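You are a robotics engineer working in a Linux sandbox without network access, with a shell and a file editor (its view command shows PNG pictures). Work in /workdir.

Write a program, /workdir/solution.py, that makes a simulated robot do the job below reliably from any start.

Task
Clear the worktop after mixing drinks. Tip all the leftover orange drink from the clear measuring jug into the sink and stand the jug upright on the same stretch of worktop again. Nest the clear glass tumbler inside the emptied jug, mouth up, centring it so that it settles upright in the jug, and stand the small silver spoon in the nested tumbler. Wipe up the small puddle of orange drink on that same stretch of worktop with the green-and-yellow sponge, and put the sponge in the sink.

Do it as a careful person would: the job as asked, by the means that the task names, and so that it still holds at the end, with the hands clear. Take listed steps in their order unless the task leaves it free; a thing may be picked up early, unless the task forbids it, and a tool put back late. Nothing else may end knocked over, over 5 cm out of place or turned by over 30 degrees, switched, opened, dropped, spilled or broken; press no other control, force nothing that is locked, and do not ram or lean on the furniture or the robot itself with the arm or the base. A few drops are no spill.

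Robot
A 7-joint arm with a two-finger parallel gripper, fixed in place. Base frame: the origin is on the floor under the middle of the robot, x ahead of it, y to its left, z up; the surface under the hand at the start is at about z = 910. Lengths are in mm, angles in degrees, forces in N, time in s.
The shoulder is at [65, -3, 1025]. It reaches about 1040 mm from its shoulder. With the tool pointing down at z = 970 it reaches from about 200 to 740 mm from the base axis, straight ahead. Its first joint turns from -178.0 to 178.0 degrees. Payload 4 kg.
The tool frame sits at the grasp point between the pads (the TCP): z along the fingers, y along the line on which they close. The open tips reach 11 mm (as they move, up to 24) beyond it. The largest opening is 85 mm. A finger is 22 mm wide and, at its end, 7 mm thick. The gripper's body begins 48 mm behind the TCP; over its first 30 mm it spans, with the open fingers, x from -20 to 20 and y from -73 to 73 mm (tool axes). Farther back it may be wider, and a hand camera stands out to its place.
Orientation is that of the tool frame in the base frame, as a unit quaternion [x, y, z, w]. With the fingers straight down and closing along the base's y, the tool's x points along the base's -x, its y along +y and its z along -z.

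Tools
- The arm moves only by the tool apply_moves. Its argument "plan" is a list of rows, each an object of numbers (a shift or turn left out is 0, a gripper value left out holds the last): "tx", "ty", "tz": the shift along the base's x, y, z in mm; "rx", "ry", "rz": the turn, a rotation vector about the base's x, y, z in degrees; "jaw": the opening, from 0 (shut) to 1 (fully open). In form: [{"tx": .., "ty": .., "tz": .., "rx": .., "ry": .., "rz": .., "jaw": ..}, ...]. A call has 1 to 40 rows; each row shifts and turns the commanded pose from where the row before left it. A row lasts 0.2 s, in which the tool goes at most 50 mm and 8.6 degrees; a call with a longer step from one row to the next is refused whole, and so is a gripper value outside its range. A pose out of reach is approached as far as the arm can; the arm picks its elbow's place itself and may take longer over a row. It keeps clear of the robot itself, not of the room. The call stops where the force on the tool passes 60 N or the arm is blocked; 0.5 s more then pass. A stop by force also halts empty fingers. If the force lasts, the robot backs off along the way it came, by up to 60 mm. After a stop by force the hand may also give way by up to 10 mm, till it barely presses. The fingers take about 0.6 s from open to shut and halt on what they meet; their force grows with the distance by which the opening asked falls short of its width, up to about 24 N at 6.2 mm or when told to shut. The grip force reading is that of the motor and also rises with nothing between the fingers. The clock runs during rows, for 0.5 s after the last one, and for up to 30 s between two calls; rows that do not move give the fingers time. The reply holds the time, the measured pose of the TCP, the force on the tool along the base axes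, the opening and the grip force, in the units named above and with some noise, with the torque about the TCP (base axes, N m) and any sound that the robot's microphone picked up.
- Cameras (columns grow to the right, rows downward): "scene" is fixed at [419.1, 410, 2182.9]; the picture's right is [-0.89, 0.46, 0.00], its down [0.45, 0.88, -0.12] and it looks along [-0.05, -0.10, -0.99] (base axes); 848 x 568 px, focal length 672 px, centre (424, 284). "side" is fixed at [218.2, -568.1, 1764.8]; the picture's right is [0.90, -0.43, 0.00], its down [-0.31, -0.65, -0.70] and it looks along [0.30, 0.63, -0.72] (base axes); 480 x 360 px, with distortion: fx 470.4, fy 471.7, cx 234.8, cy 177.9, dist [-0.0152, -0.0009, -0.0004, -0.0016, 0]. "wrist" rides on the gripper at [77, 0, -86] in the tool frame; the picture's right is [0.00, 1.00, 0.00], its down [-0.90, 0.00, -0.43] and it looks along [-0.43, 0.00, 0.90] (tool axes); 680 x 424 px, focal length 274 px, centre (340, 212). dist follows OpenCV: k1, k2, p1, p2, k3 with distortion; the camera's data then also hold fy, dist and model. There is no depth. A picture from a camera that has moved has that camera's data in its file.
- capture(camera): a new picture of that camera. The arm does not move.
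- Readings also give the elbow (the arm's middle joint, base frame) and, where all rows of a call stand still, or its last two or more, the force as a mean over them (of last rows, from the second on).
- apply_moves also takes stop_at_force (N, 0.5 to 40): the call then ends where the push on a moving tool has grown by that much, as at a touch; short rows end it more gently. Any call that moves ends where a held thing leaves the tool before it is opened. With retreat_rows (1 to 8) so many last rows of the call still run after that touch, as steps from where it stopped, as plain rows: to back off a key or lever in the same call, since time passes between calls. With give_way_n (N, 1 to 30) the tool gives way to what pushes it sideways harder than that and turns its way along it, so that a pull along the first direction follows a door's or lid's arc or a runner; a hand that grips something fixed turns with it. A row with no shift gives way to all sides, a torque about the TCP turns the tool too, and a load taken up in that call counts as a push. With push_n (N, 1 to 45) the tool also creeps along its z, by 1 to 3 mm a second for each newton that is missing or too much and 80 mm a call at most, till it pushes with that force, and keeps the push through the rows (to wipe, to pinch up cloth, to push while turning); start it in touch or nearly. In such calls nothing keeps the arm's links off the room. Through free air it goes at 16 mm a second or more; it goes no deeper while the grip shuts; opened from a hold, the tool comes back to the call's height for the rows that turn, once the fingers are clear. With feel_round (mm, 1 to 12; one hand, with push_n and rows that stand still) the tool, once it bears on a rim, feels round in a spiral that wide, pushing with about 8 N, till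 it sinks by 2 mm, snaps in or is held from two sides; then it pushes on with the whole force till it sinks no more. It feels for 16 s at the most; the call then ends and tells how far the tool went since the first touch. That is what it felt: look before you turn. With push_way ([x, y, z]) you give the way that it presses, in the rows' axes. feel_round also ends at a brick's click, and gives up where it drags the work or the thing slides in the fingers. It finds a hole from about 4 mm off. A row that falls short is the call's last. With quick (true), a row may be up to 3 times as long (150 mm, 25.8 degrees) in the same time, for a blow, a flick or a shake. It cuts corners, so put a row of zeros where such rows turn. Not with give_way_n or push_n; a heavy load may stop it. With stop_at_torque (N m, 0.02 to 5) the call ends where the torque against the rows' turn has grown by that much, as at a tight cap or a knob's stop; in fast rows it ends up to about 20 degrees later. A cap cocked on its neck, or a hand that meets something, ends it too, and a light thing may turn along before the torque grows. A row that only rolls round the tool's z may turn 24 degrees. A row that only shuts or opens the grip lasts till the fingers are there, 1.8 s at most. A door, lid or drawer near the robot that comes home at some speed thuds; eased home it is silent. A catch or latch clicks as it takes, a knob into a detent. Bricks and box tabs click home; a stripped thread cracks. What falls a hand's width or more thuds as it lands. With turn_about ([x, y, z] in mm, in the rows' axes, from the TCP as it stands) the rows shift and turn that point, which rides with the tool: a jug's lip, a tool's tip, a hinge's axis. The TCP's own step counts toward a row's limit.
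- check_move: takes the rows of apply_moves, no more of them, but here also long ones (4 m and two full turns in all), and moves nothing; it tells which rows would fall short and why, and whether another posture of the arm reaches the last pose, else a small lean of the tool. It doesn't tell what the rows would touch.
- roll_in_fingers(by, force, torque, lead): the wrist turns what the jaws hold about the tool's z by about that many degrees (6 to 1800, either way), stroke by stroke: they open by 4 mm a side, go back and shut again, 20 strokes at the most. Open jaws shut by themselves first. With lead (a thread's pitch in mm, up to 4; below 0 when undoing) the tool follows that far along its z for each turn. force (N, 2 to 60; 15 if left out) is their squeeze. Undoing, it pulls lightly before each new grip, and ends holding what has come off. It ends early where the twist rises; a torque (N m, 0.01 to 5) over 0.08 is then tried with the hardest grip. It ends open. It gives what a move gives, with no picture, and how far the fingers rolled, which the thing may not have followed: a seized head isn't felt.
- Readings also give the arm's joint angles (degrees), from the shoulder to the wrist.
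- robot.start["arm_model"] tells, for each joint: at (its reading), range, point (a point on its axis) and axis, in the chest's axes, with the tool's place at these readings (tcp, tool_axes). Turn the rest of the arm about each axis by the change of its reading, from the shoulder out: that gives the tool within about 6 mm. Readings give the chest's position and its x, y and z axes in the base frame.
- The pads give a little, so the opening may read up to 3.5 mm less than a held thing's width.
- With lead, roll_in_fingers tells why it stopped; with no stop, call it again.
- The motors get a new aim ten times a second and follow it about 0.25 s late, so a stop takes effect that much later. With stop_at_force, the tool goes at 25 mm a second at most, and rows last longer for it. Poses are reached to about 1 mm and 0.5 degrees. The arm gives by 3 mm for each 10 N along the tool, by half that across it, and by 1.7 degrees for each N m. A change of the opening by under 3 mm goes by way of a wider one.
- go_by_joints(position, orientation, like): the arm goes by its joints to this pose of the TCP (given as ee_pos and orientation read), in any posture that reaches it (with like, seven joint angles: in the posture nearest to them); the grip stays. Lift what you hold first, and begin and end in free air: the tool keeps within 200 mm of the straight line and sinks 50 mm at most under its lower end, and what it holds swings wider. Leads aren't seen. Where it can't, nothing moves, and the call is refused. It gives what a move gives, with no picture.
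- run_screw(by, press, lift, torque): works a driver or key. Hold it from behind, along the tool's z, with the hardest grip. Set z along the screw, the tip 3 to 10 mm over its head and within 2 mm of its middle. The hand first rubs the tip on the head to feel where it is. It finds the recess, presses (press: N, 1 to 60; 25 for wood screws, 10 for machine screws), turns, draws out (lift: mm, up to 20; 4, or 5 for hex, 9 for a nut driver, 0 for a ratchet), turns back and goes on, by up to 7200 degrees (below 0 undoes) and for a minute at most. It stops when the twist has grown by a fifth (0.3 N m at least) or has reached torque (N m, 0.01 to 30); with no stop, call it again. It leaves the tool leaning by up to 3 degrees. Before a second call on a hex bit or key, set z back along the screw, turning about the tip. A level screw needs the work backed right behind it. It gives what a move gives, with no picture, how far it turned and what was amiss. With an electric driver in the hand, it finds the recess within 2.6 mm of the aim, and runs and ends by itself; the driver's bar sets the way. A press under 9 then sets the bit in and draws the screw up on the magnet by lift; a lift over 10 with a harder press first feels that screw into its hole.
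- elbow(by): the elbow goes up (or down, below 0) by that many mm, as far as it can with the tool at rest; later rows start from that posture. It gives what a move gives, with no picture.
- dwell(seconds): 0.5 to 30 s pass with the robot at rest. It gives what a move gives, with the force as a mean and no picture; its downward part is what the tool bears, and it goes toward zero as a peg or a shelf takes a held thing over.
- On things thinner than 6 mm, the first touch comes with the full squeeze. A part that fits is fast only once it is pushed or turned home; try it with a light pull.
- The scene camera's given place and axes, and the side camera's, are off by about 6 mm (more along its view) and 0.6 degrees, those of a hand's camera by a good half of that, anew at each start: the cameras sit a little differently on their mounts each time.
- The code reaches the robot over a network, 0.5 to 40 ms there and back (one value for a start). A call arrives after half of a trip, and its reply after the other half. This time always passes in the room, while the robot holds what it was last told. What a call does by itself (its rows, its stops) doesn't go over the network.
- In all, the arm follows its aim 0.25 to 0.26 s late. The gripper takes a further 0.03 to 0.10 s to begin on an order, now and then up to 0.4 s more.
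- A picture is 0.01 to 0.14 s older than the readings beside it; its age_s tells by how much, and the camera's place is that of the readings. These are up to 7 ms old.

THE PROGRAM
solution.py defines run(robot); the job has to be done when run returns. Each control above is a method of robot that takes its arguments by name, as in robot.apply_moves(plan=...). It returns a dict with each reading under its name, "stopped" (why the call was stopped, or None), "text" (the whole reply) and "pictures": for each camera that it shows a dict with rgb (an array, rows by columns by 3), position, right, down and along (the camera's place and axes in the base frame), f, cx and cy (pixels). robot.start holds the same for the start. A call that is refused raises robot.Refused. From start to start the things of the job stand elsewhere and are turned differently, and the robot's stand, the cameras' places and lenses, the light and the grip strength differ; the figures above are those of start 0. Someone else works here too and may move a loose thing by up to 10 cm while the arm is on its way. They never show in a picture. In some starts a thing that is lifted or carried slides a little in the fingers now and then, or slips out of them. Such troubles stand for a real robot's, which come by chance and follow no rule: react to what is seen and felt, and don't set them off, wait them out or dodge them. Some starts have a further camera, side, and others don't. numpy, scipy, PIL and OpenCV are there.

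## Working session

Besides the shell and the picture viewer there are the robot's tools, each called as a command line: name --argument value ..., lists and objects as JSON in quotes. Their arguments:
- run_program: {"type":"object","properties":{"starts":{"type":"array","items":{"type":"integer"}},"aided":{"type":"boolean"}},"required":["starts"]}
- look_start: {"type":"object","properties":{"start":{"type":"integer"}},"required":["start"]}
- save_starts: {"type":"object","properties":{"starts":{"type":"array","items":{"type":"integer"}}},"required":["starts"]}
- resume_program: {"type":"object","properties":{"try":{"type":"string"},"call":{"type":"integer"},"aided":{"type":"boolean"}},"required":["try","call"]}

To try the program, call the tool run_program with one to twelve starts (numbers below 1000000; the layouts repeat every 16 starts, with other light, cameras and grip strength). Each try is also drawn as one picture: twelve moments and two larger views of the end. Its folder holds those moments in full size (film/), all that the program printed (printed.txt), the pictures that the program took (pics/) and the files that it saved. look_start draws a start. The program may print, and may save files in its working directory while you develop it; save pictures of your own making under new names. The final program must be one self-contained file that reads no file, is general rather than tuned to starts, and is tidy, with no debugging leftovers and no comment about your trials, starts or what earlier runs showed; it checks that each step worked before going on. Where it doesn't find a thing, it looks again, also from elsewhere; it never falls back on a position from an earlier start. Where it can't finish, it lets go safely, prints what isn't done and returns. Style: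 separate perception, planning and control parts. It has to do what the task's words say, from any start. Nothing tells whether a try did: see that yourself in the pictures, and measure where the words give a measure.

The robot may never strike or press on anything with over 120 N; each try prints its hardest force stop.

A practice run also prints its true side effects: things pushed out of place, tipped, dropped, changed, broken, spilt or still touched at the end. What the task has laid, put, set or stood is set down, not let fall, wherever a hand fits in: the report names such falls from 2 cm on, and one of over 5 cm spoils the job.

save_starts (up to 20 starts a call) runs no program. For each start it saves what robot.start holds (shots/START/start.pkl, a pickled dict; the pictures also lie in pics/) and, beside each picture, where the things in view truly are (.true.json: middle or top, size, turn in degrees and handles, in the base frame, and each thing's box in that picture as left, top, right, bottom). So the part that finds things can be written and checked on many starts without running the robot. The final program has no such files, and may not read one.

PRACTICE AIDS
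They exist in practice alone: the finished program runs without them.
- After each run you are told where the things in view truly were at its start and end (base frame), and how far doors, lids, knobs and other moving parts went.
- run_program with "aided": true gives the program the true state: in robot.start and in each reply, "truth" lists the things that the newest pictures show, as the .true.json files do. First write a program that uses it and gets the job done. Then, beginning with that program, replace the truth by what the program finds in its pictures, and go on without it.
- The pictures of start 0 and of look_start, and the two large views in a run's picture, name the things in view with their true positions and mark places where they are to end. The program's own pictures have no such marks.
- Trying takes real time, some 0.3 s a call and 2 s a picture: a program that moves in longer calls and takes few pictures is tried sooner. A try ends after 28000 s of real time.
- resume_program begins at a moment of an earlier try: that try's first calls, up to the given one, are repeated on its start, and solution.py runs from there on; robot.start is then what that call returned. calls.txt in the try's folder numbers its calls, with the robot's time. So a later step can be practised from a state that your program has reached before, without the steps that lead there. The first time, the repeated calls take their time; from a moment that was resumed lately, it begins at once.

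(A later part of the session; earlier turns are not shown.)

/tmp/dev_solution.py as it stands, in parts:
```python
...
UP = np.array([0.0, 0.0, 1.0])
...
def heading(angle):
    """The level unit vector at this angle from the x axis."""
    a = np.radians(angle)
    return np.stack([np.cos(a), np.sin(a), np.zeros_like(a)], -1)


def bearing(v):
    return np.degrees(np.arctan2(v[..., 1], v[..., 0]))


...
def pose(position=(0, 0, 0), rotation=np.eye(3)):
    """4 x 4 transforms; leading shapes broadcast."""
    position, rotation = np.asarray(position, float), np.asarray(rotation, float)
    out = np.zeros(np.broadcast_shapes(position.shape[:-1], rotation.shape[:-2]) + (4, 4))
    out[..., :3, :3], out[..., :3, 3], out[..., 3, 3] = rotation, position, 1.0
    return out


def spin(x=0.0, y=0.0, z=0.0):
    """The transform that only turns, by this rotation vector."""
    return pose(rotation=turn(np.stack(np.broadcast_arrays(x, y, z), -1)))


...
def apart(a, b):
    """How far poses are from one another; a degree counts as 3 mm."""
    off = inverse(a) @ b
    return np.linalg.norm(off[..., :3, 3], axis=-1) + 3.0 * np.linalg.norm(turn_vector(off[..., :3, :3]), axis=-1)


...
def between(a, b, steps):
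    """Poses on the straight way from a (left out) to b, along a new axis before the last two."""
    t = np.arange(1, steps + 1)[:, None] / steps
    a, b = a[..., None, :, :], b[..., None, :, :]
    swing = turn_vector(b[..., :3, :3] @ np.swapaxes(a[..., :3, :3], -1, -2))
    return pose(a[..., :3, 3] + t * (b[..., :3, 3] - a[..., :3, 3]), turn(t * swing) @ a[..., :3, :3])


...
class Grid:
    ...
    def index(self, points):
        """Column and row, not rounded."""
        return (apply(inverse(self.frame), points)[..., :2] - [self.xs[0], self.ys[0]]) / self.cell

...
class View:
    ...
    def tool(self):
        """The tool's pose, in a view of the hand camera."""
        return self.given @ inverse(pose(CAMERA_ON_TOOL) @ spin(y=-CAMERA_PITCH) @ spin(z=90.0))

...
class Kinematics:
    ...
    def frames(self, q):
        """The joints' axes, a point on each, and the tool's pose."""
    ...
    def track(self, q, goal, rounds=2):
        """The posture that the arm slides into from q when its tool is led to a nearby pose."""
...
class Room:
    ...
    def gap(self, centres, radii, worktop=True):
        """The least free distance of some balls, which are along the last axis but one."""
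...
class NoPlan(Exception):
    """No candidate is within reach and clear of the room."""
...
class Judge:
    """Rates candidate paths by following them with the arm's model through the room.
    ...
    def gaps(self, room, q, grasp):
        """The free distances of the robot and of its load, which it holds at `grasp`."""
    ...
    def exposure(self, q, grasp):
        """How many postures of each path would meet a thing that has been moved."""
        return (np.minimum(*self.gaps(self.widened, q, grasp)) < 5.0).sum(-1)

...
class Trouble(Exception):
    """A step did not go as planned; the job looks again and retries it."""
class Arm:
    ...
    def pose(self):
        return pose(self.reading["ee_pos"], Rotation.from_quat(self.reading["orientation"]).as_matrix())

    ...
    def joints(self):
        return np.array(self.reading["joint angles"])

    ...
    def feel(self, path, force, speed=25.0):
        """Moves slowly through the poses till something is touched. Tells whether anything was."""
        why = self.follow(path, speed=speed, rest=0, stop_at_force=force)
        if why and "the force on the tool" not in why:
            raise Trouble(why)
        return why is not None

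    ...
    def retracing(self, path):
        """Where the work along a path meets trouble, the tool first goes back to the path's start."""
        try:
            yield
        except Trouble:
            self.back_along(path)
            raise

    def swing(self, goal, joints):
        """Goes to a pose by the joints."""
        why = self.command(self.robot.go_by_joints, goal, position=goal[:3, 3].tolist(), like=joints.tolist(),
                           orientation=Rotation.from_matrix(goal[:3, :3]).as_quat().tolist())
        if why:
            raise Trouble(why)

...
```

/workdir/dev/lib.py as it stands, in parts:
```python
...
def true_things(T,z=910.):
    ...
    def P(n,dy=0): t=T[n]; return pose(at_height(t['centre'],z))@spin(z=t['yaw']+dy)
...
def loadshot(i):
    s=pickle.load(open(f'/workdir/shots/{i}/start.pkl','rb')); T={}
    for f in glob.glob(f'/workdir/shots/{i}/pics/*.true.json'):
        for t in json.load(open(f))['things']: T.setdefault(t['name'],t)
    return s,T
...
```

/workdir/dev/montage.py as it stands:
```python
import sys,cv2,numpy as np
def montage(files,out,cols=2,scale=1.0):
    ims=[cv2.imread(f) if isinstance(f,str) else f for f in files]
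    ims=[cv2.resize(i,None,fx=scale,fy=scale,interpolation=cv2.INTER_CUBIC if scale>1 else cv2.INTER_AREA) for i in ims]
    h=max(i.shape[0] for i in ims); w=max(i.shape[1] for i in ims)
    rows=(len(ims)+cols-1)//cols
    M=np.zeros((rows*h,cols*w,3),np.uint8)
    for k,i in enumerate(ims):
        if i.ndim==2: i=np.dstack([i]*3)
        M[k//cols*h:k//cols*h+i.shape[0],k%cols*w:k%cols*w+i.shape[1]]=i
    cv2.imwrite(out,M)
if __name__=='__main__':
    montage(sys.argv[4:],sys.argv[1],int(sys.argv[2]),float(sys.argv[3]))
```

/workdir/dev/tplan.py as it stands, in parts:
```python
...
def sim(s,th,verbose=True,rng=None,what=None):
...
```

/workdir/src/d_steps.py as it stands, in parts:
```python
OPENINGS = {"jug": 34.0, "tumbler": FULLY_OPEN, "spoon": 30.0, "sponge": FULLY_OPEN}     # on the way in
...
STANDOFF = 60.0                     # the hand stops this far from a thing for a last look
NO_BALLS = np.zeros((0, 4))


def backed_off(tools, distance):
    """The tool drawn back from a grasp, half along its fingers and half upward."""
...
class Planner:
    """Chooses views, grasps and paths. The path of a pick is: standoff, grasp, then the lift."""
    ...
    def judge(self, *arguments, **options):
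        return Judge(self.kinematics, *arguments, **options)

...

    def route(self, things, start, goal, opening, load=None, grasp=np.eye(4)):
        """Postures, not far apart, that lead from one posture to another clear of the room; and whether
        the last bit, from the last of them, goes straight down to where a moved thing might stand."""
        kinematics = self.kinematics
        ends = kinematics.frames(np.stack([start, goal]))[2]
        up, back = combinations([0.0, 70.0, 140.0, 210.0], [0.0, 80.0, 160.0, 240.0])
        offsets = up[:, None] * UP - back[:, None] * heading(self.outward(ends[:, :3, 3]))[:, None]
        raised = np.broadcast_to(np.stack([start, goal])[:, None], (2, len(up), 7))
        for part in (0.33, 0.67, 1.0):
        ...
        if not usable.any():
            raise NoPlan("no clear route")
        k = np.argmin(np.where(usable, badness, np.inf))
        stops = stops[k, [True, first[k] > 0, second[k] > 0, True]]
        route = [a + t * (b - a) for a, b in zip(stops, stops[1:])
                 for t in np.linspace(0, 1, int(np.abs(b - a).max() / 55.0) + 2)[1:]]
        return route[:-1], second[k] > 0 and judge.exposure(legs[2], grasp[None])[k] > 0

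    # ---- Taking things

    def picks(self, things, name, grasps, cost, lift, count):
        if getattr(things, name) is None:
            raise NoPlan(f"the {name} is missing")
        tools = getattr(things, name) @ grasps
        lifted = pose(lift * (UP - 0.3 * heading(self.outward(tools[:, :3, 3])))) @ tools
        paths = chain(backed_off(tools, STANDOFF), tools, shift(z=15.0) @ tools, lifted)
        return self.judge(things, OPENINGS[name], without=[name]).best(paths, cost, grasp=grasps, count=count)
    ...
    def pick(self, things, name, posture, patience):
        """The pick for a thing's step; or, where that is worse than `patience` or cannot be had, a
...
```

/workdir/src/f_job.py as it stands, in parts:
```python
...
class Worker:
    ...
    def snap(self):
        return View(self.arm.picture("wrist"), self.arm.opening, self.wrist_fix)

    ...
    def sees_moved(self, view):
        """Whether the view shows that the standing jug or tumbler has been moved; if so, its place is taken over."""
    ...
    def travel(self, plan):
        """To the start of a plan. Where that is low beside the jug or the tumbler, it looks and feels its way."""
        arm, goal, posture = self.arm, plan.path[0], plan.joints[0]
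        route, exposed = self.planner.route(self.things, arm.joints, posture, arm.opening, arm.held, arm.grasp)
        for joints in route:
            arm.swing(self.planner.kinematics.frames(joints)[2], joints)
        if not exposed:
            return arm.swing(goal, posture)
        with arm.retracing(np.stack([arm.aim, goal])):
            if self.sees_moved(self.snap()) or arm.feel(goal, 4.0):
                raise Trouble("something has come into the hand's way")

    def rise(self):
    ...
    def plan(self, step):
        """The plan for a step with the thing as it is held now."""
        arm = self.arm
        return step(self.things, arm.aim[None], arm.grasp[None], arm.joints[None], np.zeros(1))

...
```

```bash
cd /workdir; cat > dev/u1.py <<'E'
from lib import *
s,T=loadshot(12); th=true_things(T); P=Planner(s); kin=P.kinematics
print('kitchen yaw',bearing(th.kitchen[:3,0]))
th=replace(th,jug=pose([391,-324,910.])@spin(z=90),tumbler=None,nested=np.eye(4),spoon=pose([501,-393,910.])@spin(z=67))
q0=np.array([-40.5,21,6.8,58.2,-2.4,101.1,46.8]); qr=np.array([-51.0,28.9,-1.9,52.9,-5.4,109.0,114.5]); q1=np.array([-49.4,55.4,-1.3,26.0,-5.3,109.4,113.6])
tools=kin.frames(np.stack([q0,qr,q1]))[2]; print(tools[:,:3,3])
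goal=tools[2].copy(); goal[2,3]=996; q1=kin.track(q1,goal,5)
j=P.judge(th,30.)
for n in (4,14,40):
    q=qr+np.linspace(0,1,n)[:,None]*(q1-qr); print(n,'joint',j.gaps(j.room,q[None],np.eye(4)[None])[0].round(0))
ps=between(tools[1],goal,40); q=[qr]
for p in ps: q.append(kin.track(q[-1],p,3))
print('line',j.gaps(j.room,np.array(q)[None],np.eye(4)[None])[0].round(0))
r,e=P.route(th,q0,q1,30.); print([kin.frames(x)[2][:3,3] for x in r],e)
E
cd dev; python3 u1.py; sed -n 14,24p ../runs/030_start220/printed.txt; cat ../src/c3_outlines.py | sed -n 1,217p
```

```text
kitchen yaw -89.99999999999999
[[ 388.3 -321.2 1166.8]
 [ 377.4 -328.5 1135.7]
 [ 476.7 -431.  1008.5]]
4 joint [[75. 21. 11. 25.]]
14 joint [[ 75.  63.  51.  38.  25.  15.   3. -10.   1.  14.  15.  13.  17.  25.]]
40 joint [[ 75.  71.  67.  63.  59.  55.  51.  47.  43.  38.  34.  29.  25.  21.  17.  15.  12.   7.   3.  -2.  -7. -10.  -8.  -3.   1.   6.  11.  14.  14.  14.  15.  14.  13.
   13.  13.  15.  17.  20.  22.  25.]]
line [[ 75.  70.  65.  60.  56.  51.  46.  41.  36.  31.  26.  21.  16.  11.   7.   2.  -0.  -2.  -7. -11. -16. -18. -21. -16. -12.  -7.  -2.   3.   5.   5.   7.   9.   8.
    8.   9.  10.  13.  15.  18.  22.  25.]]


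def lines(flat, seen, cell):
    """Thin bright lines: their strength, and its parts along twice their direction."""
    grey = blur_where(log_grey(flat), seen, 1.1 / cell)
    xx, xy, yy = (-cv2.Sobel(grey, cv2.CV_32F, *order, ksize=3) for order in ((2, 0), (1, 1), (0, 2)))
    return levelled(np.dstack([0.5 * (xx + yy), xx - yy, 2 * xy]), seen, cell, 0.02)


def streaks(flat, seen, cell):
    """Fine lines, bright or dark, in the channels of `lines`."""
    x, y = (cv2.Sobel(blur(log_grey(flat), 0.6), cv2.CV_32F, *order, ksize=3) for order in ((1, 0), (0, 1)))
    xx, xy, yy = (blur(product, 0.8 / cell) for product in (x * x, x * y, y * y))
    return np.dstack([0.0 * x, xx - yy, 2 * xy]) * (shrink(seen, 2) / (xx + yy + 0.02))[..., None]


def glass_rim(flat, seen, cell):
    """Dark lines, with glints on them or not."""
    return 0.75 * streaks(flat, seen, cell) - 0.8 * lines(flat, seen, cell)


def contours(flat, seen, cell):
    """Steps in any colour and either way, in the channels of `lines`."""
    smooth = np.log(blur(flat, 1.1 / cell) + 12.0)
    x, y = (cv2.Sobel(smooth, cv2.CV_32F, *order, ksize=3) for order in ((1, 0), (0, 1)))
    xx, xy, yy = (product.mean(-1) for product in (x * x, x * y, y * y))
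    cue = np.dstack([0.0 * xx, xx - yy, 2 * xy]) / np.sqrt(xx + yy + 1e-6)[..., None]
    return levelled(cue, np.ones_like(seen), cell, 0.05) * seen[..., None]


def edges(image, seen, cell):
    """Steps up to something brighter."""
    smooth = blur_where(image, seen, 1.1 / cell)
    return levelled(np.dstack([cv2.Sobel(smooth, cv2.CV_32F, *order, ksize=3) for order in ((1, 0), (0, 1))]),
                    seen, cell, 0.1)


def levelled(cue, seen, cell, floor):
    """Evens a cue out, so that glare counts no more than a faint but clear line."""
    power = (cue ** 2).sum(-1)
    scale = np.sqrt(0.5 * power + 0.5 * blur_where(power, seen, 5.0 / cell) + floor ** 2)
    return cue * (shrink(seen, 2) / scale)[..., None]


def greenness(flat):
    return np.log(flat[..., 1] + 8.0) - np.log(np.maximum(flat[..., 0], flat[..., 2]) + 8.0)


def silver_edges(flat, seen, cell):
    """Steps up to something bright that is not wood."""
    green = greenness(blur(flat, 1.2 / cell))
    wood = opened(green < np.median(green[seen]) - 0.08, round(3.0 / cell)) if seen.any() else seen
    silver = np.log(flat[..., 1] + 12.0) + 2.0 * greenness(flat)
    return edges(silver, seen, cell) * ~grown(wood, round(5.0 / cell))[..., None]


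@dataclass
class Outline:
    """A closed curve on a thing, and the cue by which it shows. It looks the same again after a
    turn by `period`, and is tried in turns of `step`."""
    points: np.ndarray
    cue: callable
    step: float = 1.0
    period: float = 1.0
    weights: np.ndarray = 1.0


def resampled(corners, spacing=2.0):
    corners = np.concatenate([corners, corners[:1]])
    run = np.concatenate([[0.0], np.cumsum(np.linalg.norm(np.diff(corners, axis=0), axis=1))])
    marks = np.linspace(0.0, run[-1], int(run[-1] / spacing), endpoint=False)
    return np.column_stack([np.interp(marks, run, column) for column in corners.T])


def mirrored(half):
    half = np.array(half, float)
    return resampled(np.concatenate([half, half[::-1][1:-1] * [1, -1, 1]]))


def rim(height, angles, radii):
    around = np.arange(0.0, 181.0, 2.0)
    return mirrored(np.interp(around, angles, radii)[:, None] * heading(around) + height * UP)


OUTLINES = {
    "jug": Outline(rim(JUG_HEIGHT - 0.5, [0, 4, 8, 12, 16, 20, 24, 28, 36, 45],
                       [70.7, 69.4, 66.9, 64.7, 62.9, 61.6, 60.5, 59.7, 59.1, 58.8]),
                   lines, 12.0, 360.0),
    "tumbler": Outline(rim(TUMBLER_HEIGHT - 0.5, [0], [38.4]), glass_rim),
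    "spoon": Outline(mirrored([(94.5, 0, 13), (93, 6, 13), (88, 12, 13), (80, 16.5, 13), (71, 19, 13), (62, 19.7, 13),
                               (53, 18.5, 13), (45, 15, 13), (39, 9.5, 13), (35, 4.5, 13), (27, 3.5, 13.5),
                               (0, 3.8, 11.5), (-26, 4.6, 7.5), (-57, 5.6, 4), (-89, 6, 2), (-93, 4, 2),
                               (-94.5, 0, 2)]),
                     silver_edges, 3.0, 360.0),
    "sponge": Outline(mirrored(np.array([(1, 0, 1), (1, 0.85, 1), (0.9, 1, 1), (-0.9, 1, 1), (-1, 0.85, 1), (-1, 0, 1)])
                               * SPONGE_SIZE * [0.5, 0.5, 1.0]),
                      lambda flat, *rest: edges(np.clip(greenness(flat), 0.05, 0.4) * 2.0, *rest), 6.0, 180.0)}

SPOON_EDGE = OUTLINES["spoon"].points
SPOON_ENDS = (SPOON_EDGE[:, 0] > 33.0) | (SPOON_EDGE[:, 0] < -88.0)

# What shows of a thing in the fingers: outline, mm to a pixel, weight.
IN_HAND = {"jug": [(OUTLINES["jug"], 0.6, 1.0),
                   (Outline(rim(8.0, [0], [48.5]), lambda flat, *rest: -edges(log_grey(flat), *rest)), 0.45, 0.5)],
           "tumbler": [(Outline(rim(TUMBLER_HEIGHT - 0.5, [0], [38.9]), glass_rim), 0.35, 1.0),
                       (Outline(rim(TUMBLER_FLOOR, [0], [32.5]), streaks), 0.6, 1.0)],
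           "spoon": [(Outline(SPOON_EDGE, contours, weights=np.where(SPOON_ENDS, 1.0, 0.25)), 0.8, 1.0)]}


@dataclass
class Layer:
    """A cue over a raster, where the raster can be trusted, and how points in the room fall on it."""
    cue: np.ndarray
    seen: np.ndarray
    project: callable


def picture_layer(view, outline, cell):
    """The cue in the picture itself, whose pixels are about `cell` wide on the thing."""
    return Layer(outline.cue(view.rgb, view.clear > 0, cell), shrink(view.clear, 2).astype(np.float32), view.project)


def flat_layer(view, outline, grid, z, kitchen=None):
    """The cue as it would lie on the level z; given the kitchen, only where the stone is behind it."""
    flat, seen = view.flatten(grid, z)
    if kitchen is not None:
        seen &= on_stone(kitchen, view.lift(view.project(grid.points(z)), kitchen[2, 3]), 4.0)

    def project(points):
        rays = points - view.place
        return grid.index(view.place + rays * (z - view.place[2]) / np.minimum(rays[..., 2:], -1.0))

    return Layer(outline.cue(flat, seen, grid.cell), shrink(seen, 2).astype(np.float32), project)


def wanted(cells, channels):
    """What a cue's channels should be along a closed curve: for edges two, for lines three."""
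    along = np.roll(cells, -1, -2) - np.roll(cells, 1, -2)
    clockwise = (cells[..., 0] * along[..., 1]).sum(-1)[..., None] < 0
    y, x = np.moveaxis(along, -1, 0) * np.where(clockwise, -1.0, 1.0) / (np.linalg.norm(along, axis=-1) + 1e-6)
    return np.stack([-x, y] if channels == 2 else [0.9 + 0 * x, 0.9 * (x * x - y * y), -1.8 * x * y], -1)


def likeness(outline, layers, poses):
    """By how many standard deviations the outline matches better than by chance, in each pose."""
    weights = np.broadcast_to(outline.weights, len(outline.points)).astype(np.float32)
    points, match, seen = apply(poses, outline.points), 0.0, 0.3 * weights @ weights
    for layer in layers:
        cells = layer.project(points).astype(np.float32)
        match = match + (sample(layer.cue, cells, 0.0) * wanted(cells, layer.cue.shape[-1])).sum(-1) @ weights
        seen = seen + sample(layer.seen, cells, 0.0) @ weights ** 2
    return match / np.sqrt(0.5 * seen)


def sweep(outline, layers, grid, level, count):
    """The best few poses on a level, apart from one another, out of all on the raster."""
    side = int(np.abs(outline.points[:, :2]).max() * 1.2 / grid.cell) + 1
    cue = sum(layer.cue for layer in layers) / np.sqrt(sum(layer.seen for layer in layers) + 0.3)[..., None]
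    best, yaws = np.full(cue.shape[:2], -np.inf, np.float32), np.zeros(cue.shape[:2])
    cue = np.pad(cue, ((side, side), (side, side), (0, 0)))
    for yaw in np.arange(0.0, outline.period, outline.step):
        cells = apply(spin(z=yaw), outline.points)[:, :2] / grid.cell + side
        kernel = np.zeros((2 * side + 1, 2 * side + 1, cue.shape[-1]), np.float32)
        kernel[tuple(np.rint(cells).astype(int).T[::-1])] = wanted(cells, cue.shape[-1])
        scores = cv2.matchTemplate(cue, kernel, cv2.TM_CCORR)
        yaws[scores > best], best = yaw, np.maximum(scores, best)
    for _ in range(count):
        row, column = np.unravel_index(np.argmax(best), best.shape)
        yield pose(grid.place(column, row, level)) @ spin(z=yaws[row, column])
        cv2.circle(best, (int(column), int(row)), 10, -1e9, -1)


def find(name, views, kitchen, centre, half, expected=None, raised=0.0):
    """The pose and the score of the best match for an upright thing within about `half` of a point.
    A match at the expected pose, or else turned as expected, is preferred to one that is only a little better."""
    outline, level = OUTLINES[name], kitchen[2, 3] + raised
    grid, z = Grid.around(centre, half + 60.0, 1.2), level + outline.points[:, 2].mean()
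    layers = [flat_layer(view, outline, grid, z, kitchen if name == "spoon" else None) for view in views]
    twist = outline.step / 3.0 if outline.period > outline.step else 0.0

    def polish(start):
        return climb(lambda poses: likeness(outline, layers, poses), start, [1.2, 1.2, 0, 0, 0, twist])

    found, score = max(map(polish, sweep(outline, layers, grid, level, 5)), key=lambda result: result[1])
    if expected is None:
        return found, score
    yaw = bearing(expected[:3, 0])
    for start in (expected, found):
        kept, kept_score = polish(pose(at_height(start[:3, 3], level)) @ spin(z=yaw))
        if kept_score > score - 2.5 and apart(kept, found) > 25.0 or kept_score >= score:
            return kept, kept_score
    return found @ spin(z=outline.period * np.round((yaw - bearing(found[:3, 0])) / outline.period)), score


def find_in_hand(name, view, tool, grasp):
    """How a thing sits in the fingers now, which it may have slid and turned between; and the score."""
    if name == "spoon":
        view = copy(view)
        view.correct(view.fix, margin=1)
    pinch = shift(z=fingertip(view.opening) - 5.0)
    pads = tool @ pinch
    parts = [(outline, [picture_layer(view, outline, cell)], weight) for outline, cell, weight in IN_HAND[name]]
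    # The spoon's depth shows only in its size, which reflections blur; a change of it takes more proof.
    per_mm, per_degree = ([1, 3, 12], [2, 3, 2]) if name == "spoon" else ([1, 3, 1], [2, 1, 2])

    def score(poses):
        slid = inverse(pads) @ poses @ grasp @ pinch
        doubt = np.linalg.norm(slid[..., :3, 3] * per_mm, axis=-1) \
            + np.linalg.norm(turn_vector(slid[..., :3, :3]) * per_degree, axis=-1)
        return sum(weight * likeness(outline, layers, poses) for outline, layers, weight in parts) - doubt / 25.0

    x, z, angle = combinations(np.arange(-16.0, 17.0, 2.0), np.arange(-6.0, 23.0, 2.0), np.arange(-30.0, 31.0, 2.0))
    slides, thing = pads @ shift(x, 0.0, z) @ spin(y=angle), inverse(grasp @ pinch)
    starts = [pads, *slides[np.argsort(-score(slides @ thing))[:8]]]
    held, best = max((climb(score, start, np.ones(6), thing, reach=1, rounds=6, shrinking=1.25)
                      for start in starts), key=lambda result: result[1])
    return inverse(held) @ tool, bestTraceback (most recent call last):
  File "/workdir/dev/u1.py", line 14, in <module>
    r,e=P.route(th,q0,q1,30.); print([kin.frames(x)[2][:3,3] for x in r],e)
        ~~~~~~~^^^^^^^^^^^^^^
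  File "/workdir/src/d_steps.py", line 123, in route
    raise NoPlan("no clear route")
lib.NoPlan: no clear route
```

```bash
cd /workdir; cat > dev/tdense.py <<'E'
"""Dense re-check of every path that the planner's steps return: sparse gap against dense gap."""
from tplan import *
import lib, collections, inspect
W=collections.defaultdict(list); TAG=['']
G=Judge.best.__globals__
_best=Judge.best
def best(self,*a,**k):
    plans=_best(self,*a,**k)
    for p in plans: JUD[id(p.path)]=(self,p.path)
    return plans
JUD={}
Judge.best=best
def dense(j,plan,tag,upto=None):
    kin=j.kinematics; path=plan.path[:upto]; qs=plan.joints[:upto]; q=[qs[0]]; seg=[0]
    for n,(a,b) in enumerate(zip(path,path[1:])):
        for p in between(a,b,max(1,int(apart(a,b)/8))): q.append(kin.track(q[-1],p,2)); seg.append(n+1)
    g=j.gaps(j.room,np.array(q)[None],plan.grasp[None]); s=j.gaps(j.room,qs[None],plan.grasp[None])
    W[tag+' robot'].append((round(float(g[0].min()),1),round(float(s[0].min()),1),seg[int(g[0].argmin())],TAG[0]))
    if j.load: W[tag+' load'].append((round(float(g[1].min()),1),round(float(s[1].min()),1),seg[int(g[1].argmin())],TAG[0]))
def top(): return inspect.stack()[2].function in('sim','take','take_for_jug')
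def wrap_(name,fn):
    f=getattr(Planner,name)
    def w(self,*a,**k):
        r=f(self,*a,**k)
        if top(): fn(self,r,*a,**k)
        return r
    setattr(Planner,name,w)
J=lambda plan:JUD[id(plan.path)][0]
wrap_('pour',lambda P,r,*a:dense(J(r),r,'pour'))
wrap_('stand',lambda P,r,*a:dense(J(r),r,'stand'))
wrap_('wipe',lambda P,r,*a:dense(J(r),r,'wipe'))
wrap_('into_sink',lambda P,r,*a:dense(J(r),r,'sink'))
wrap_('stand_jug',lambda P,r,*a:dense(J(r),r,'standjug'))
wrap_('bring_near',lambda P,r,th,name,*a:dense(J(r),r,'near '+name))
wrap_('nest',lambda P,r,th,*a:dense(P.judge(th,85.,'tumbler'),r,'nest',9))
def _pick(P,r,th,name,q,*a):
    dense(J(r[0]),r[0],'pick '+name); _route(P,P.route(th,q,r[0].joints[0],OPENINGS[name]),th,q,r[0].joints[0],OPENINGS[name],tag='to '+name)
def _route(P,r,th,a,b,opening,load=None,grasp=np.eye(4),tag=None):
    j=P.judge(th,opening,load,('mast',),load_on_worktop=False); st=[a,*r[0],b]
    q=np.concatenate([x+np.linspace(0,1,40)[:,None]*(y-x) for x,y in zip(st,st[1:])]); g=np.minimum(*j.gaps(j.room,q[None],grasp[None]))[0]
    W['route '+(tag or str(load))].append((round(float(g.min()),1),round(float(min(g[0],g[-1])),1),int(g.argmin())*100//len(g),TAG[0]))
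wrap_('pick',_pick); wrap_('route',_route)
for seed in range(int(sys.argv[1]),int(sys.argv[2])):
    i=seed%16; s,T=loadshot(i); rng=np.random.default_rng(seed); what=None if seed<16 else rng.choice(['jug','Tumbler','Jug','Jug','Spoon','Sponge','Sponge']); TAG[0]=f'{seed}{what or ""}'; JUD.clear()
    print(f'[{seed} {what}]',end=' ',flush=True); sim(s,true_things(T),False,rng,what)
print()
for k,v in sorted(W.items()): print(k,len(v),'worst',sorted(v)[:2],'biggest miss',sorted(v,key=lambda r:min(r[0],25)-min(r[1],25))[:2])
E
cd dev; export OMP_NUM_THREADS=1 OPENBLAS_NUM_THREADS=1; (timeout 570 python3 tdense.py 0 16 > /tmp/d0.txt 2>&1 &) ; timeout 570 python3 tdense.py 16 32 > /tmp/d1.txt 2>&1; sleep 5; cat /tmp/d0.txt /tmp/d1.txt | cut -c1-260
```

```text
[0 None] [1 None] [2 None] [3 None] [4 None] [5 None] [6 None] [7 None] [8 None] [9 None] [10 None] [11 None] [12 None] [13 None] [14 None] [15 None] 
near jug load 1 worst [(64.1, 64.1, 11, '15')] biggest miss [(64.1, 64.1, 11, '15')]
near jug robot 1 worst [(144.1, 144.1, 11, '15')] biggest miss [(144.1, 144.1, 11, '15')]
near spoon load 19 worst [(40.9, 40.9, 1, '4'), (51.6, 51.6, 1, '4')] biggest miss [(88.5, 88.5, 1, '0'), (67.2, 67.2, 2, '1')]
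near spoon robot 19 worst [(24.4, 24.4, 1, '7'), (24.7, 24.7, 2, '4')] biggest miss [(32.9, 32.9, 1, '0'), (38.1, 38.1, 2, '1')]
near tumbler load 5 worst [(45.1, 45.1, 0, '8'), (46.2, 46.7, 4, '9')] biggest miss [(146.5, 146.5, 0, '6'), (45.1, 45.1, 0, '8')]
near tumbler robot 5 worst [(56.1, 56.1, 0, '8'), (56.2, 56.0, 9, '14')] biggest miss [(103.5, 103.5, 9, '6'), (56.1, 56.1, 0, '8')]
nest load 16 worst [(9.1, 13.4, 2, '4'), (18.1, 18.1, 5, '10')] biggest miss [(9.1, 13.4, 2, '4'), (18.3, 21.0, 2, '1')]
nest robot 16 worst [(49.6, 49.7, 1, '4'), (55.3, 55.3, 0, '0')] biggest miss [(55.3, 55.3, 0, '0'), (59.9, 60.1, 1, '1')]
pick jug load 17 worst [(23.7, 23.7, 0, '1'), (37.3, 37.3, 1, '4')] biggest miss [(53.0, 53.0, 1, '0'), (23.7, 23.7, 0, '1')]
pick jug robot 17 worst [(63.0, 63.0, 1, '5'), (85.2, 85.2, 1, '1')] biggest miss [(110.4, 110.4, 1, '0'), (85.2, 85.2, 1, '1')]
pick sponge robot 16 worst [(25.0, 25.0, 1, '7'), (27.8, 27.8, 3, '15')] biggest miss [(57.1, 57.1, 1, '0'), (57.0, 57.0, 1, '1')]
pick spoon robot 19 worst [(18.6, 20.9, 3, '12'), (19.3, 19.3, 1, '7')] biggest miss [(21.1, 23.6, 3, '1'), (18.6, 20.9, 3, '12')]
pick tumbler robot 21 worst [(23.3, 23.3, 1, '0'), (25.1, 25.1, 1, '4')] biggest miss [(23.3, 23.3, 1, '0'), (54.9, 54.9, 3, '1')]
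pour load 16 worst [(9.4, 9.4, 17, '10'), (14.2, 14.5, 6, '14')] biggest miss [(21.8, 24.2, 8, '3'), (21.4, 22.7, 9, '4')]
pour robot 16 worst [(12.1, 12.1, 17, '10'), (17.5, 17.5, 17, '4')] biggest miss [(20.8, 21.5, 14, '9'), (24.6, 24.8, 15, '0')]
route sponge 64 worst [(18.4, 18.4, 0, '6'), (20.0, 20.0, 0, '7')] biggest miss [(59.0, 59.0, 0, '0'), (89.0, 89.0, 0, '0')]
route spoon 48 worst [(12.5, 25.5, 12, '11'), (20.8, 20.8, 0, '12')] biggest miss [(12.5, 25.5, 12, '11'), (21.3, 25.1, 80, '6')]
route to jug 17 worst [(24.6, 24.6, 99, '13'), (26.4, 26.4, 97, '12')] biggest miss [(28.1, 28.1, 98, '0'), (28.1, 28.1, 98, '1')]
route to sponge 16 worst [(24.4, 33.4, 87, '15'), (38.7, 38.7, 98, '7')] biggest miss [(24.4, 33.4, 87, '15'), (68.2, 68.2, 99, '0')]
route to spoon 19 worst [(27.3, 27.3, 99, '7'), (31.6, 42.2, 83, '11')] biggest miss [(51.2, 51.5, 90, '0'), (34.6, 34.6, 99, '1')]
route to tumbler 21 worst [(39.7, 53.5, 22, '11'), (39.8, 45.9, 16, '0')] biggest miss [(39.8, 45.9, 16, '0'), (53.5, 53.5, 0, '1')]
sink load 16 worst [(115.0, 115.0, 0, '15'), (134.8, 134.8, 0, '6')] biggest miss [(135.8, 135.8, 0, '0'), (143.9, 143.9, 0, '1')]
sink robot 16 worst [(22.4, 22.4, 5, '2'), (25.7, 25.7, 5, '11')] biggest miss [(30.1, 30.1, 0, '0'), (38.9, 38.9, 4, '1')]
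stand robot 16 worst [(12.0, 12.0, 3, '7'), (12.2, 12.2, 3, '9')] biggest miss [(12.6, 12.6, 3, '0'), (12.4, 12.4, 3, '1')]
standjug load 16 worst [(17.0, 19.5, 8, '9'), (18.8, 18.8, 0, '10')] biggest miss [(19.3, 23.5, 2, '4'), (17.0, 19.5, 8, '9')]
standjug robot 16 worst [(16.2, 16.2, 5, '5'), (23.1, 22.9, 6, '3')] biggest miss [(125.9, 125.9, 11, '0'), (50.1, 50.3, 3, '1')]
wipe load 16 worst [(10.6, 10.6, 3, '7'), (19.5, 19.5, 2, '12')] biggest miss [(151.5, 151.5, 3, '0'), (38.5, 38.5, 5, '1')]
wipe robot 16 worst [(21.3, 21.3, 2, '12'), (21.7, 21.7, 3, '4')] biggest miss [(22.9, 24.1, 4, '15'), (46.0, 46.0, 3, '0')]
[16 Jug] jug b0.6 t30 | stand b2.4 [ 708. -146.] | tumbler b0.8 t0 | BACK | MOVEJUG | tumbler b0.5 t0 | spoon b0.3 t10 | back b0.4 | sponge b0.0 t0 t28 
[17 Sponge] [18 Sponge] [19 Spoon] [20 Sponge] [21 Jug] [22 Sponge] [23 jug] [24 Jug] [25 Jug] [26 Sponge] [27 jug] [28 Spoon] [29 Sponge] [30 jug] [31 Jug] FETCH b0.1 t15 b0.9 | jug b0.3 t15 | stand b3.4 [348.  34.] | FETCH b0.3 t20 b0.9 | tumbler b0.5 t0 | B

near jug load 1 worst [(64.1, 64.1, 11, '31Jug')] biggest miss [(64.1, 64.1, 11, '31Jug')]
near jug robot 1 worst [(144.1, 144.1, 11, '31Jug')] biggest miss [(144.1, 144.1, 11, '31Jug')]
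near spoon load 19 worst [(40.9, 40.9, 1, '20Sponge'), (51.2, 51.2, 0, '21Jug')] biggest miss [(88.5, 88.5, 1, '16Jug'), (67.2, 67.2, 2, '17Sponge')]
near spoon robot 19 worst [(24.4, 24.4, 1, '23jug'), (24.7, 24.7, 2, '20Sponge')] biggest miss [(32.9, 32.9, 1, '16Jug'), (38.1, 38.1, 2, '17Sponge')]
near tumbler load 7 worst [(45.1, 45.1, 0, '24Jug'), (46.2, 46.7, 4, '25Jug')] biggest miss [(48.0, 48.0, 0, '16Jug'), (146.5, 146.5, 0, '22Sponge')]
near tumbler robot 7 worst [(56.1, 56.1, 0, '24Jug'), (56.2, 56.0, 9, '30jug')] biggest miss [(79.9, 79.9, 11, '16Jug'), (103.5, 103.5, 9, '22Sponge')]
nest load 16 worst [(9.1, 13.4, 2, '20Sponge'), (18.1, 18.1, 5, '26Sponge')] biggest miss [(9.1, 13.4, 2, '20Sponge'), (18.3, 21.0, 2, '17Sponge')]
nest robot 16 worst [(49.6, 49.7, 1, '20Sponge'), (55.4, 55.4, 0, '23jug')] biggest miss [(61.2, 61.2, 2, '16Jug'), (59.9, 60.1, 1, '17Sponge')]
pick jug load 17 worst [(23.7, 23.7, 0, '17Sponge'), (26.9, 26.9, 1, '23jug')] biggest miss [(53.0, 53.0, 1, '16Jug'), (23.7, 23.7, 0, '17Sponge')]
pick jug robot 17 worst [(63.0, 63.0, 1, '21Jug'), (79.1, 79.1, 1, '30jug')] biggest miss [(110.4, 110.4, 1, '16Jug'), (85.2, 85.2, 1, '17Sponge')]
pick sponge robot 16 worst [(24.1, 24.1, 1, '20Sponge'), (25.0, 25.0, 1, '23jug')] biggest miss [(57.1, 57.1, 1, '16Jug'), (58.0, 58.0, 1, '17Sponge')]
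pick spoon robot 19 worst [(3.4, 4.0, 1, '24Jug'), (13.9, 13.9, 3, '21Jug')] biggest miss [(20.1, 23.8, 3, '19Spoon'), (21.1, 23.6, 3, '17Sponge')]
pick tumbler robot 23 worst [(23.3, 23.3, 1, '16Jug'), (25.1, 25.1, 1, '20Sponge')] biggest miss [(23.3, 23.3, 1, '16Jug'), (76.4, 76.4, 1, '16Jug')]
pour load 16 worst [(9.4, 9.4, 17, '26Sponge'), (14.9, 14.9, 9, '28Spoon')] biggest miss [(21.8, 24.2, 8, '19Spoon'), (21.4, 22.7, 9, '20Sponge')]
pour robot 16 worst [(12.1, 12.1, 17, '26Sponge'), (17.3, 17.3, 13, '30jug')] biggest miss [(20.9, 23.1, 8, '23jug'), (20.8, 21.5, 14, '25Jug')]
route sponge 64 worst [(20.0, 20.0, 0, '23jug'), (26.5, 26.5, 0, '20Sponge')] biggest miss [(59.0, 59.0, 0, '16Jug'), (89.0, 89.0, 0, '16Jug')]
route spoon 48 worst [(-10.1, 11.5, 6, '24Jug'), (12.5, 25.5, 12, '27jug')] biggest miss [(-10.1, 11.5, 6, '24Jug'), (12.5, 25.5, 12, '27jug')]
route to jug 17 worst [(24.6, 24.6, 99, '29Sponge'), (26.4, 26.4, 97, '28Spoon')] biggest miss [(28.1, 28.1, 98, '16Jug'), (28.1, 28.1, 98, '17Sponge')]
route to sponge 16 worst [(24.4, 33.4, 87, '31Jug'), (33.9, 33.9, 99, '20Sponge')] biggest miss [(24.4, 33.4, 87, '31Jug'), (68.2, 68.2, 99, '16Jug')]
route to spoon 19 worst [(22.2, 22.6, 95, '24Jug'), (31.6, 42.2, 83, '27jug')] biggest miss [(22.2, 22.6, 95, '24Jug'), (51.2, 51.5, 90, '16Jug')]
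route to tumbler 23 worst [(39.8, 45.9, 16, '16Jug'), (40.5, 53.5, 22, '27jug')] biggest miss [(39.8, 45.9, 16, '16Jug'), (52.5, 52.5, 0, '16Jug')]
sink load 16 worst [(115.0, 115.0, 0, '31Jug'), (135.2, 135.2, 0, '27jug')] biggest miss [(135.8, 135.8, 0, '16Jug'), (139.6, 139.6, 0, '17Sponge')]
sink robot 16 worst [(22.4, 22.4, 5, '20Sponge'), (23.1, 23.1, 5, '22Sponge')] biggest miss [(30.1, 30.1, 0, '16Jug'), (37.4, 37.4, 3, '17Sponge')]
stand robot 16 worst [(10.7, 10.7, 3, '28Spoon'), (11.0, 11.0, 3, '24Jug')] biggest miss [(12.6, 12.6, 3, '16Jug'), (12.4, 12.4, 3, '17Sponge')]
standjug load 18 worst [(17.0, 19.5, 8, '25Jug'), (18.8, 18.8, 0, '26Sponge')] biggest miss [(19.3, 23.5, 2, '20Sponge'), (17.0, 19.5, 8, '25Jug')]
standjug robot 18 worst [(16.2, 16.2, 5, '21Jug'), (23.1, 22.9, 6, '19Spoon')] biggest miss [(125.9, 125.9, 11, '16Jug'), (124.4, 124.4, 11, '16Jug')]
wipe load 16 worst [(13.0, 13.0, 3, '23jug'), (19.5, 19.5, 2, '28Spoon')] biggest miss [(151.5, 151.5, 3, '16Jug'), (41.2, 41.2, 5, '17Sponge')]
wipe robot 16 worst [(21.3, 21.3, 2, '28Spoon'), (22.0, 22.0, 3, '18Sponge')] biggest miss [(22.9, 24.1, 4, '31Jug'), (46.0, 46.0, 3, '16Jug')]
```

```bash
cd /workdir; cp -r src dev/src_029; python3 - <<'E'
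import sys,re
sys.path.insert(0,'dev'); from sub import sub
s=open('src/d_steps.py').read()
a=s.index('    def route(self'); b=s.index('    # ---- Taking things')
new='''    def detours(self, posture):
        """Postures to pass through near the end of a route: raised, and drawn in or aside; and their costs.
        The first is the end itself."""
        kinematics = self.kinematics
        tool, (up, back, aside) = kinematics.frames(posture)[2], DETOURS.T[..., None]
        outward = self.outward(tool[:3, 3])
        offsets, q = up * UP - back * heading(outward) + aside * heading(outward + 90.0), posture
        for part in (0.33, 0.67, 1.0):
            q = kinematics.track(q, pose(part * offsets) @ tool, 3)
        length = np.abs(DETOURS).sum(-1)
        keep = (np.minimum(q - kinematics.low, kinematics.high - q).min(-1) > 0.5) | (length == 0.0)
        return q[keep], (length + 60.0 * (length > 0.0))[keep]

    def route(self, things, start, goal, opening, load=None, grasp=np.eye(4)):
        """Postures, not far apart, that lead from one posture toward another clear of the room. Where the
        last bit goes down to where a moved thing might stand, also the tool's poses along that bit."""
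        (leaving, first_cost), (arriving, last_cost) = self.detours(start), self.detours(goal)
        stops = [start, leaving[:, None], arriving[None], goal]
        legs = [a[..., None, :] + np.linspace(0, 1, n)[:, None] * (b - a)[..., None, :]
                for a, b, n in zip(stops, stops[1:], (14, 20, 14))]
        badness = first_cost[:, None] + last_cost
        # The robot guards itself against its mast, so that may be passed more closely.
        for without, least in (((), 1.0), (("mast",), 18.0)):
            judge = self.judge(things, opening, load, without, load_on_worktop=False)
            gaps = [np.minimum(*judge.gaps(judge.room, leg, grasp[None])) for leg in legs]
            ends = [(start, gaps[0][0, 0, 0] - 2.0), (goal, gaps[2][0, 0, -1] - 2.0)]
            for leg, gap in zip(legs, gaps):
                # Near an end that is itself close to something, less room is asked for.
                asked = np.minimum(*[there + np.abs(leg - end).max(-1) for end, there in ends])
                badness = badness + 30.0 * np.maximum(np.minimum(asked, 40.0) - gap, 0.0).max(-1)
                badness = np.where(gap.min(-1) > min(least, *[there for _, there in ends]), badness, np.inf)
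        badness = badness + 300.0 * np.sqrt(judge.exposure(legs[1], grasp[None]))
        if not np.isfinite(badness).any():
            raise NoPlan("no clear route")
        first, last = np.unravel_index(np.argmin(badness), badness.shape)
        stops = [start] + [leaving[first]] * int(first > 0) + [arriving[last]] * int(last > 0) + [goal]
        route = [a + t * (b - a) for a, b in zip(stops, stops[1:])
                 for t in np.linspace(0, 1, int(np.abs(b - a).max() / 55.0) + 2)[1:]]
        descent = legs[2][0, last]
        if last > 0 and judge.exposure(descent[None], grasp[None])[0] > 0:
            return route[:-1], self.kinematics.frames(descent)[2]
        return route, None

'''
open('src/d_steps.py','w').write(s[:a]+new+s[b:])
sub('d_steps.py','''NO_BALLS = np.zeros((0, 4))
''','''NO_BALLS = np.zeros((0, 4))
DETOURS = np.array([(up, back, 0) for up in (0, 70, 140, 210) for back in (0, 80, 160, 240)]
                   + [(up, 0, aside) for up in (70, 140) for aside in (-100, 100)] + [(105, 0, 0)], float)
''')
sub('f_job.py','''        arm, goal, posture = self.arm, plan.path[0], plan.joints[0]
        route, exposed = self.planner.route(self.things, arm.joints, posture, arm.opening, arm.held, arm.grasp)
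        for joints in route:
            arm.swing(self.planner.kinematics.frames(joints)[2], joints)
        if not exposed:
            return arm.swing(goal, posture)
        with arm.retracing(np.stack([arm.aim, goal])):
            if self.sees_moved(self.snap()) or arm.feel(goal, 4.0):
                raise Trouble("something has come into the hand's way")
''','''        arm, goal, posture = self.arm, plan.path[0], plan.joints[0]
        route, descent = self.planner.route(self.things, arm.joints, posture, arm.opening, arm.held, arm.grasp)
        for joints in route:
            arm.swing(self.planner.kinematics.frames(joints)[2], joints)
        if descent is None:
            return arm.swing(goal, posture)
        with arm.retracing(descent):
            if self.sees_moved(self.snap()) or arm.feel([*descent[1:-1], goal], 4.0):
                raise Trouble("something has come into the hand's way")
''')
E
grep -n "return route" -B3 -A3 src/d_steps.py
```

```text
135-                 for t in np.linspace(0, 1, int(np.abs(b - a).max() / 55.0) + 2)[1:]]
136-        descent = legs[2][0, last]
137-        if last > 0 and judge.exposure(descent[None], grasp[None])[0] > 0:
138:            return route[:-1], self.kinematics.frames(descent)[2]
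139:        return route, None
140-
141-    # ---- Taking things
142-
```

```bash
cd /workdir; python3 - <<'E'
import sys
sys.path.insert(0,'dev'); from sub import sub
s=open('src/d_steps.py').read()
a=s.index('        stops = [start] + [leaving[first]]'); b=s.index('    # ---- Taking things')
new='''        descent = legs[2][0, last]
        felt = last > 0 and judge.exposure(descent[None], grasp[None])[0] > 0
        stops = np.stack([start, leaving[first], arriving[last], goal])[[True, first > 0, last > 0, not felt]]
        route = [a + t * (b - a) for a, b in zip(stops, stops[1:])
                 for t in np.linspace(0, 1, int(np.abs(b - a).max() / 55.0) + 2)[1:]]
        return (route, self.kinematics.frames(descent)[2]) if felt else (route[:-1], None)

'''
open('src/d_steps.py','w').write(s[:a]+new+s[b:])
E
cd dev; sed -i 's/st=\[a,\*r\[0\],b\]/st=[a,*r[0],b]/' tdense.py; cat >> u1.py <<'E'
t=time.time(); r,e=P.route(th,q0,q1,30.); print(time.time()-t)
st=[q0,*r,q1]; q=np.concatenate([x+np.linspace(0,1,20)[:,None]*(y-x) for x,y in zip(st,st[1:])]); print(j.gaps(j.room,q[None],np.eye(4)[None])[0].round(0))
E
sed -i 's/print(\[kin.frames(x)\[2\]\[:3,3\] for x in r\],e)/print([kin.frames(x)[2][:3,3] for x in r],e is not None)/' u1.py; python3 u1.py | tail -8
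```

```text
 [ 377.4 -328.5 1135.7]
 [ 476.7 -431.  1008.5]]
4 joint [[75. 21. 11. 25.]]
14 joint [[ 75.  63.  51.  38.  25.  15.   3. -10.   1.  14.  15.  13.  17.  25.]]
40 joint [[ 75.  71.  67.  63.  59.  55.  51.  47.  43.  38.  34.  29.  25.  21.  17.  15.  12.   7.   3.  -2.  -7. -10.  -8.  -3.   1.   6.  11.  14.  14.  14.  15.  14.  13.
   13.  13.  15.  17.  20.  22.  25.]]
line [[ 75.  70.  65.  60.  56.  51.  46.  41.  36.  31.  26.  21.  16.  11.   7.   2.  -0.  -2.  -7. -11. -16. -18. -21. -16. -12.  -7.  -2.   3.   5.   5.   7.   9.   8.
    8.   9.  10.  13.  15.  18.  22.  25.]]Traceback (most recent call last):
  File "/workdir/dev/u1.py", line 14, in <module>
    r,e=P.route(th,q0,q1,30.); print([kin.frames(x)[2][:3,3] for x in r],e is not None)
        ~~~~~~~^^^^^^^^^^^^^^
  File "/workdir/src/d_steps.py", line 131, in route
    raise NoPlan("no clear route")
lib.NoPlan: no clear route
```

```bash
cd /workdir/dev; export OMP_NUM_THREADS=1 OPENBLAS_NUM_THREADS=1; (timeout 570 python3 tdense.py 0 16 > /tmp/d0.txt 2>&1 &) ; timeout 570 python3 tdense.py 16 32 > /tmp/d1.txt 2>&1; sleep 5; cat /tmp/d0.txt /tmp/d1.txt | grep -E "^route|^\[|FAIL|Error" | cut -c1-300
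```

```text
[0 None] [1 None] [2 None] [3 None] [4 None] [5 None] [6 None] [7 None] [8 None] [9 None] [10 None] [11 None] [12 None] [13 None] [14 None] [15 None] 
route sponge 64 worst [(18.4, 18.4, 0, '6'), (20.0, 20.0, 0, '7')] biggest miss [(59.0, 59.0, 0, '0'), (89.0, 89.0, 0, '0')]
route spoon 48 worst [(20.8, 20.8, 0, '12'), (23.6, 23.6, 0, '1')] biggest miss [(43.7, 48.8, 15, '0'), (25.1, 25.1, 99, '0')]
route to jug 17 worst [(24.6, 24.6, 99, '13'), (26.4, 26.4, 97, '12')] biggest miss [(28.1, 28.1, 98, '0'), (28.1, 28.1, 98, '1')]
route to sponge 16 worst [(33.4, 33.4, 99, '15'), (38.7, 38.7, 98, '7')] biggest miss [(57.4, 68.2, 25, '0'), (55.6, 67.4, 37, '1')]
route to spoon 19 worst [(27.3, 27.3, 99, '7'), (34.6, 34.6, 99, '1')] biggest miss [(51.5, 51.5, 99, '0'), (34.6, 34.6, 99, '1')]
route to tumbler 21 worst [(39.7, 53.5, 22, '11'), (39.8, 45.9, 16, '0')] biggest miss [(39.8, 45.9, 16, '0'), (53.5, 53.5, 0, '1')]
[16 Jug] jug b0.6 t30 | stand b2.4 [ 708. -146.] | tumbler b0.8 t0 | BACK | MOVEJUG | tumbler b0.5 t0 | spoon b0.3 t10 | back b0.4 | sponge b0.0 t0 t32 
[17 Sponge] [18 Sponge] [19 Spoon] [20 Sponge] [21 Jug] [22 Sponge] [23 jug] [24 Jug] [25 Jug] [26 Sponge] [27 jug] [28 Spoon] [29 Sponge] [30 jug] [31 Jug] FETCH b0.1 t15 b0.9 | jug b0.3 t15 | stand b3.4 [348.  34.] | FETCH b0.3 t20 b0.9 | tumbler b0.5 t0 | BACK | MOVEJUG | tumbler b0.5 t0 | spoon 
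route sponge 64 worst [(20.0, 20.0, 0, '23jug'), (26.5, 26.5, 0, '20Sponge')] biggest miss [(59.0, 59.0, 0, '16Jug'), (89.0, 89.0, 0, '16Jug')]
route spoon 48 worst [(11.5, 11.5, 0, '24Jug'), (23.6, 23.6, 0, '17Sponge')] biggest miss [(43.7, 48.8, 15, '16Jug'), (25.1, 25.1, 99, '16Jug')]
route to jug 17 worst [(24.6, 24.6, 99, '29Sponge'), (26.4, 26.4, 97, '28Spoon')] biggest miss [(28.1, 28.1, 98, '16Jug'), (28.1, 28.1, 98, '17Sponge')]
route to sponge 16 worst [(33.4, 33.4, 99, '31Jug'), (33.9, 33.9, 99, '20Sponge')] biggest miss [(57.4, 68.2, 25, '16Jug'), (68.3, 68.3, 98, '17Sponge')]
route to spoon 19 worst [(22.6, 22.6, 99, '24Jug'), (33.2, 33.2, 98, '19Spoon')] biggest miss [(51.5, 51.5, 99, '16Jug'), (34.6, 34.6, 99, '17Sponge')]
route to tumbler 23 worst [(39.8, 45.9, 16, '16Jug'), (40.5, 53.5, 22, '27jug')] biggest miss [(39.8, 45.9, 16, '16Jug'), (52.5, 52.5, 0, '16Jug')]
```

```bash
cd /workdir/dev; cat > u2.py <<'E'
from lib import *
s,T=loadshot(12); th=true_things(T); P=Planner(s); kin=P.kinematics
q0=np.array([-40.5,21,6.8,58.2,-2.4,101.1,46.8]); q1=np.array([-49.4,55.4,-1.3,26.0,-5.3,109.4,113.6])
goal=kin.frames(q1)[2].copy(); goal[2,3]=996; q1=kin.track(q1,goal,5)
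for yaw in (90,75,105):
  th=replace(th,jug=pose([391,-324,910.])@spin(z=yaw),tumbler=None,nested=np.eye(4),spoon=pose([501,-393,910.])@spin(z=67))
  j=P.judge(th,30.)
  if yaw==90:
    Q,c=P.detours(q1)
    for q,cc in zip(Q,c):
        leg=q+np.linspace(0,1,14)[:,None]*(q1-q); print(cc,kin.frames(q)[2][:3,3],'q4 %.0f'%q[3],j.gaps(j.room,leg[None],np.eye(4)[None])[0][0].round(0))
  t=time.time(); pick,direct=P.pick(th,'spoon',q0,2.0); print(yaw,direct,pick.badness,pick.path[0][:3,3],pick.path[1][:3,2],time.time()-t)
  r,e=P.route(th,q0,pick.joints[0],30.); print([kin.frames(x)[2][:3,3] for x in r],e is not None)
  st=[q0,*r,pick.joints[0]]; q=np.concatenate([x+np.linspace(0,1,15)[:,None]*(y-x) for x,y in zip(st,st[1:])]); print(j.gaps(j.room,q[None],np.eye(4)[None])[0].round(0))
E
python3 u2.py
```

```text
0.0 [ 476.7 -431.   996. ] q4 29 [25. 25. 25. 25. 25. 25. 25. 25. 25. 25. 25. 25. 25. 25.]
140.0 [ 421.1 -373.5  996. ] q4 60 [-42. -32. -22. -15.  -8.  -6.  -3.  -0.   4.   8.  12.  16.  21.  25.]
220.0 [ 365.5 -316.   996. ] q4 80 [-81. -87. -67. -75. -65. -48. -31. -16.  -8.  -4.   3.  10.  17.  25.]
300.0 [ 309.9 -258.5  996. ] q4 96 [ -9. -32. -42. -68. -92. -66. -69. -50. -28. -10.  -5.   4.  14.  25.]
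210.0 [ 421.1 -373.5 1066. ] q4 48 [-16. -22. -24. -15.  -5.   3.   6.   8.  10.   9.  12.  15.  20.  25.]
290.0 [ 365.5 -316.  1066. ] q4 70 [-23. -26. -30. -35. -34. -39. -36. -20.  -4.   2.   4.   9.  17.  25.]
370.0 [ 309.9 -258.5 1066. ] q4 86 [ 20.  -1. -22. -24. -27. -32. -36. -40. -34. -12.   1.   4.  13.  25.]
360.0 [ 365.5 -316.  1136. ] q4 57 [ 75.  65.  53.  41.  28.  14.   6. -10.  -6.  10.  13.  12.  16.  25.]
440.0 [ 309.9 -258.5 1136. ] q4 75 [ 84.  70.  62.  53.  42.  30.  16.   0. -10. -15.   8.  10.  13.  25.]
510.0 [ 309.9 -258.5 1206. ] q4 60 [160. 149. 138. 126. 108.  88.  66.  43.  25.   1.   7.  16.  14.  25.]
165.0 [ 443.9 -403.1 1076.6] q4 32 [12. 14. 19. 22. 25. 23. 23. 20. 17. 17. 17. 19. 22. 25.]
90 True 0.8887293813657525 [ 487.7 -441.   996. ] [-0.   0.2 -1. ] 1.438037395477295
[array([ 331.1, -265.3, 1236.8]), array([ 430.5, -362.6, 1143.6])] False
[[123. 130. 136. 141. 146. 152. 157. 162. 165. 161. 156. 151. 146. 141. 136. 136. 149. 161. 173. 174. 168. 162. 155. 148. 140. 133. 124. 112. 100.  89.  89.  79.  67.
   54.  41.  32.  28.  32.  35.  32.  32.  33.  32.  34.  34.]]
75 True 0.3636520360286183 [ 478.1 -446.9  995.1] [ 0.1  0.3 -0.9] 1.315244436264038
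[array([ 415.3, -351.7, 1151.9]), array([ 423.5, -388.5, 1135.1])] True
[[123. 121. 119. 118. 116. 114. 112. 111. 109. 107. 105. 104. 102. 100.  98.  98.  97.  95.  93.  92.  90.  89.  88.  87.  86.  85.  83.  81.  79.  77.  77.  64.  52.
   43.  35.  30.  31.  37.  35.  35.  37.  37.  40.  37.  34.]]
105 False 1.9041298425891346 [ 516.5 -389.4  996.3] [-0.3 -0.1 -1. ] 1.2363581657409668
[array([ 547.8, -281.1, 1043.7])] True
[[123. 113. 102.  92.  80.  69.  60.  50.  43.  42.  48.  59.  63.  67.  73.  73.  68.  64.  60.  56.  52.  49.  47.  45.  43.  41.  40.  38.  36.  34.]]
```

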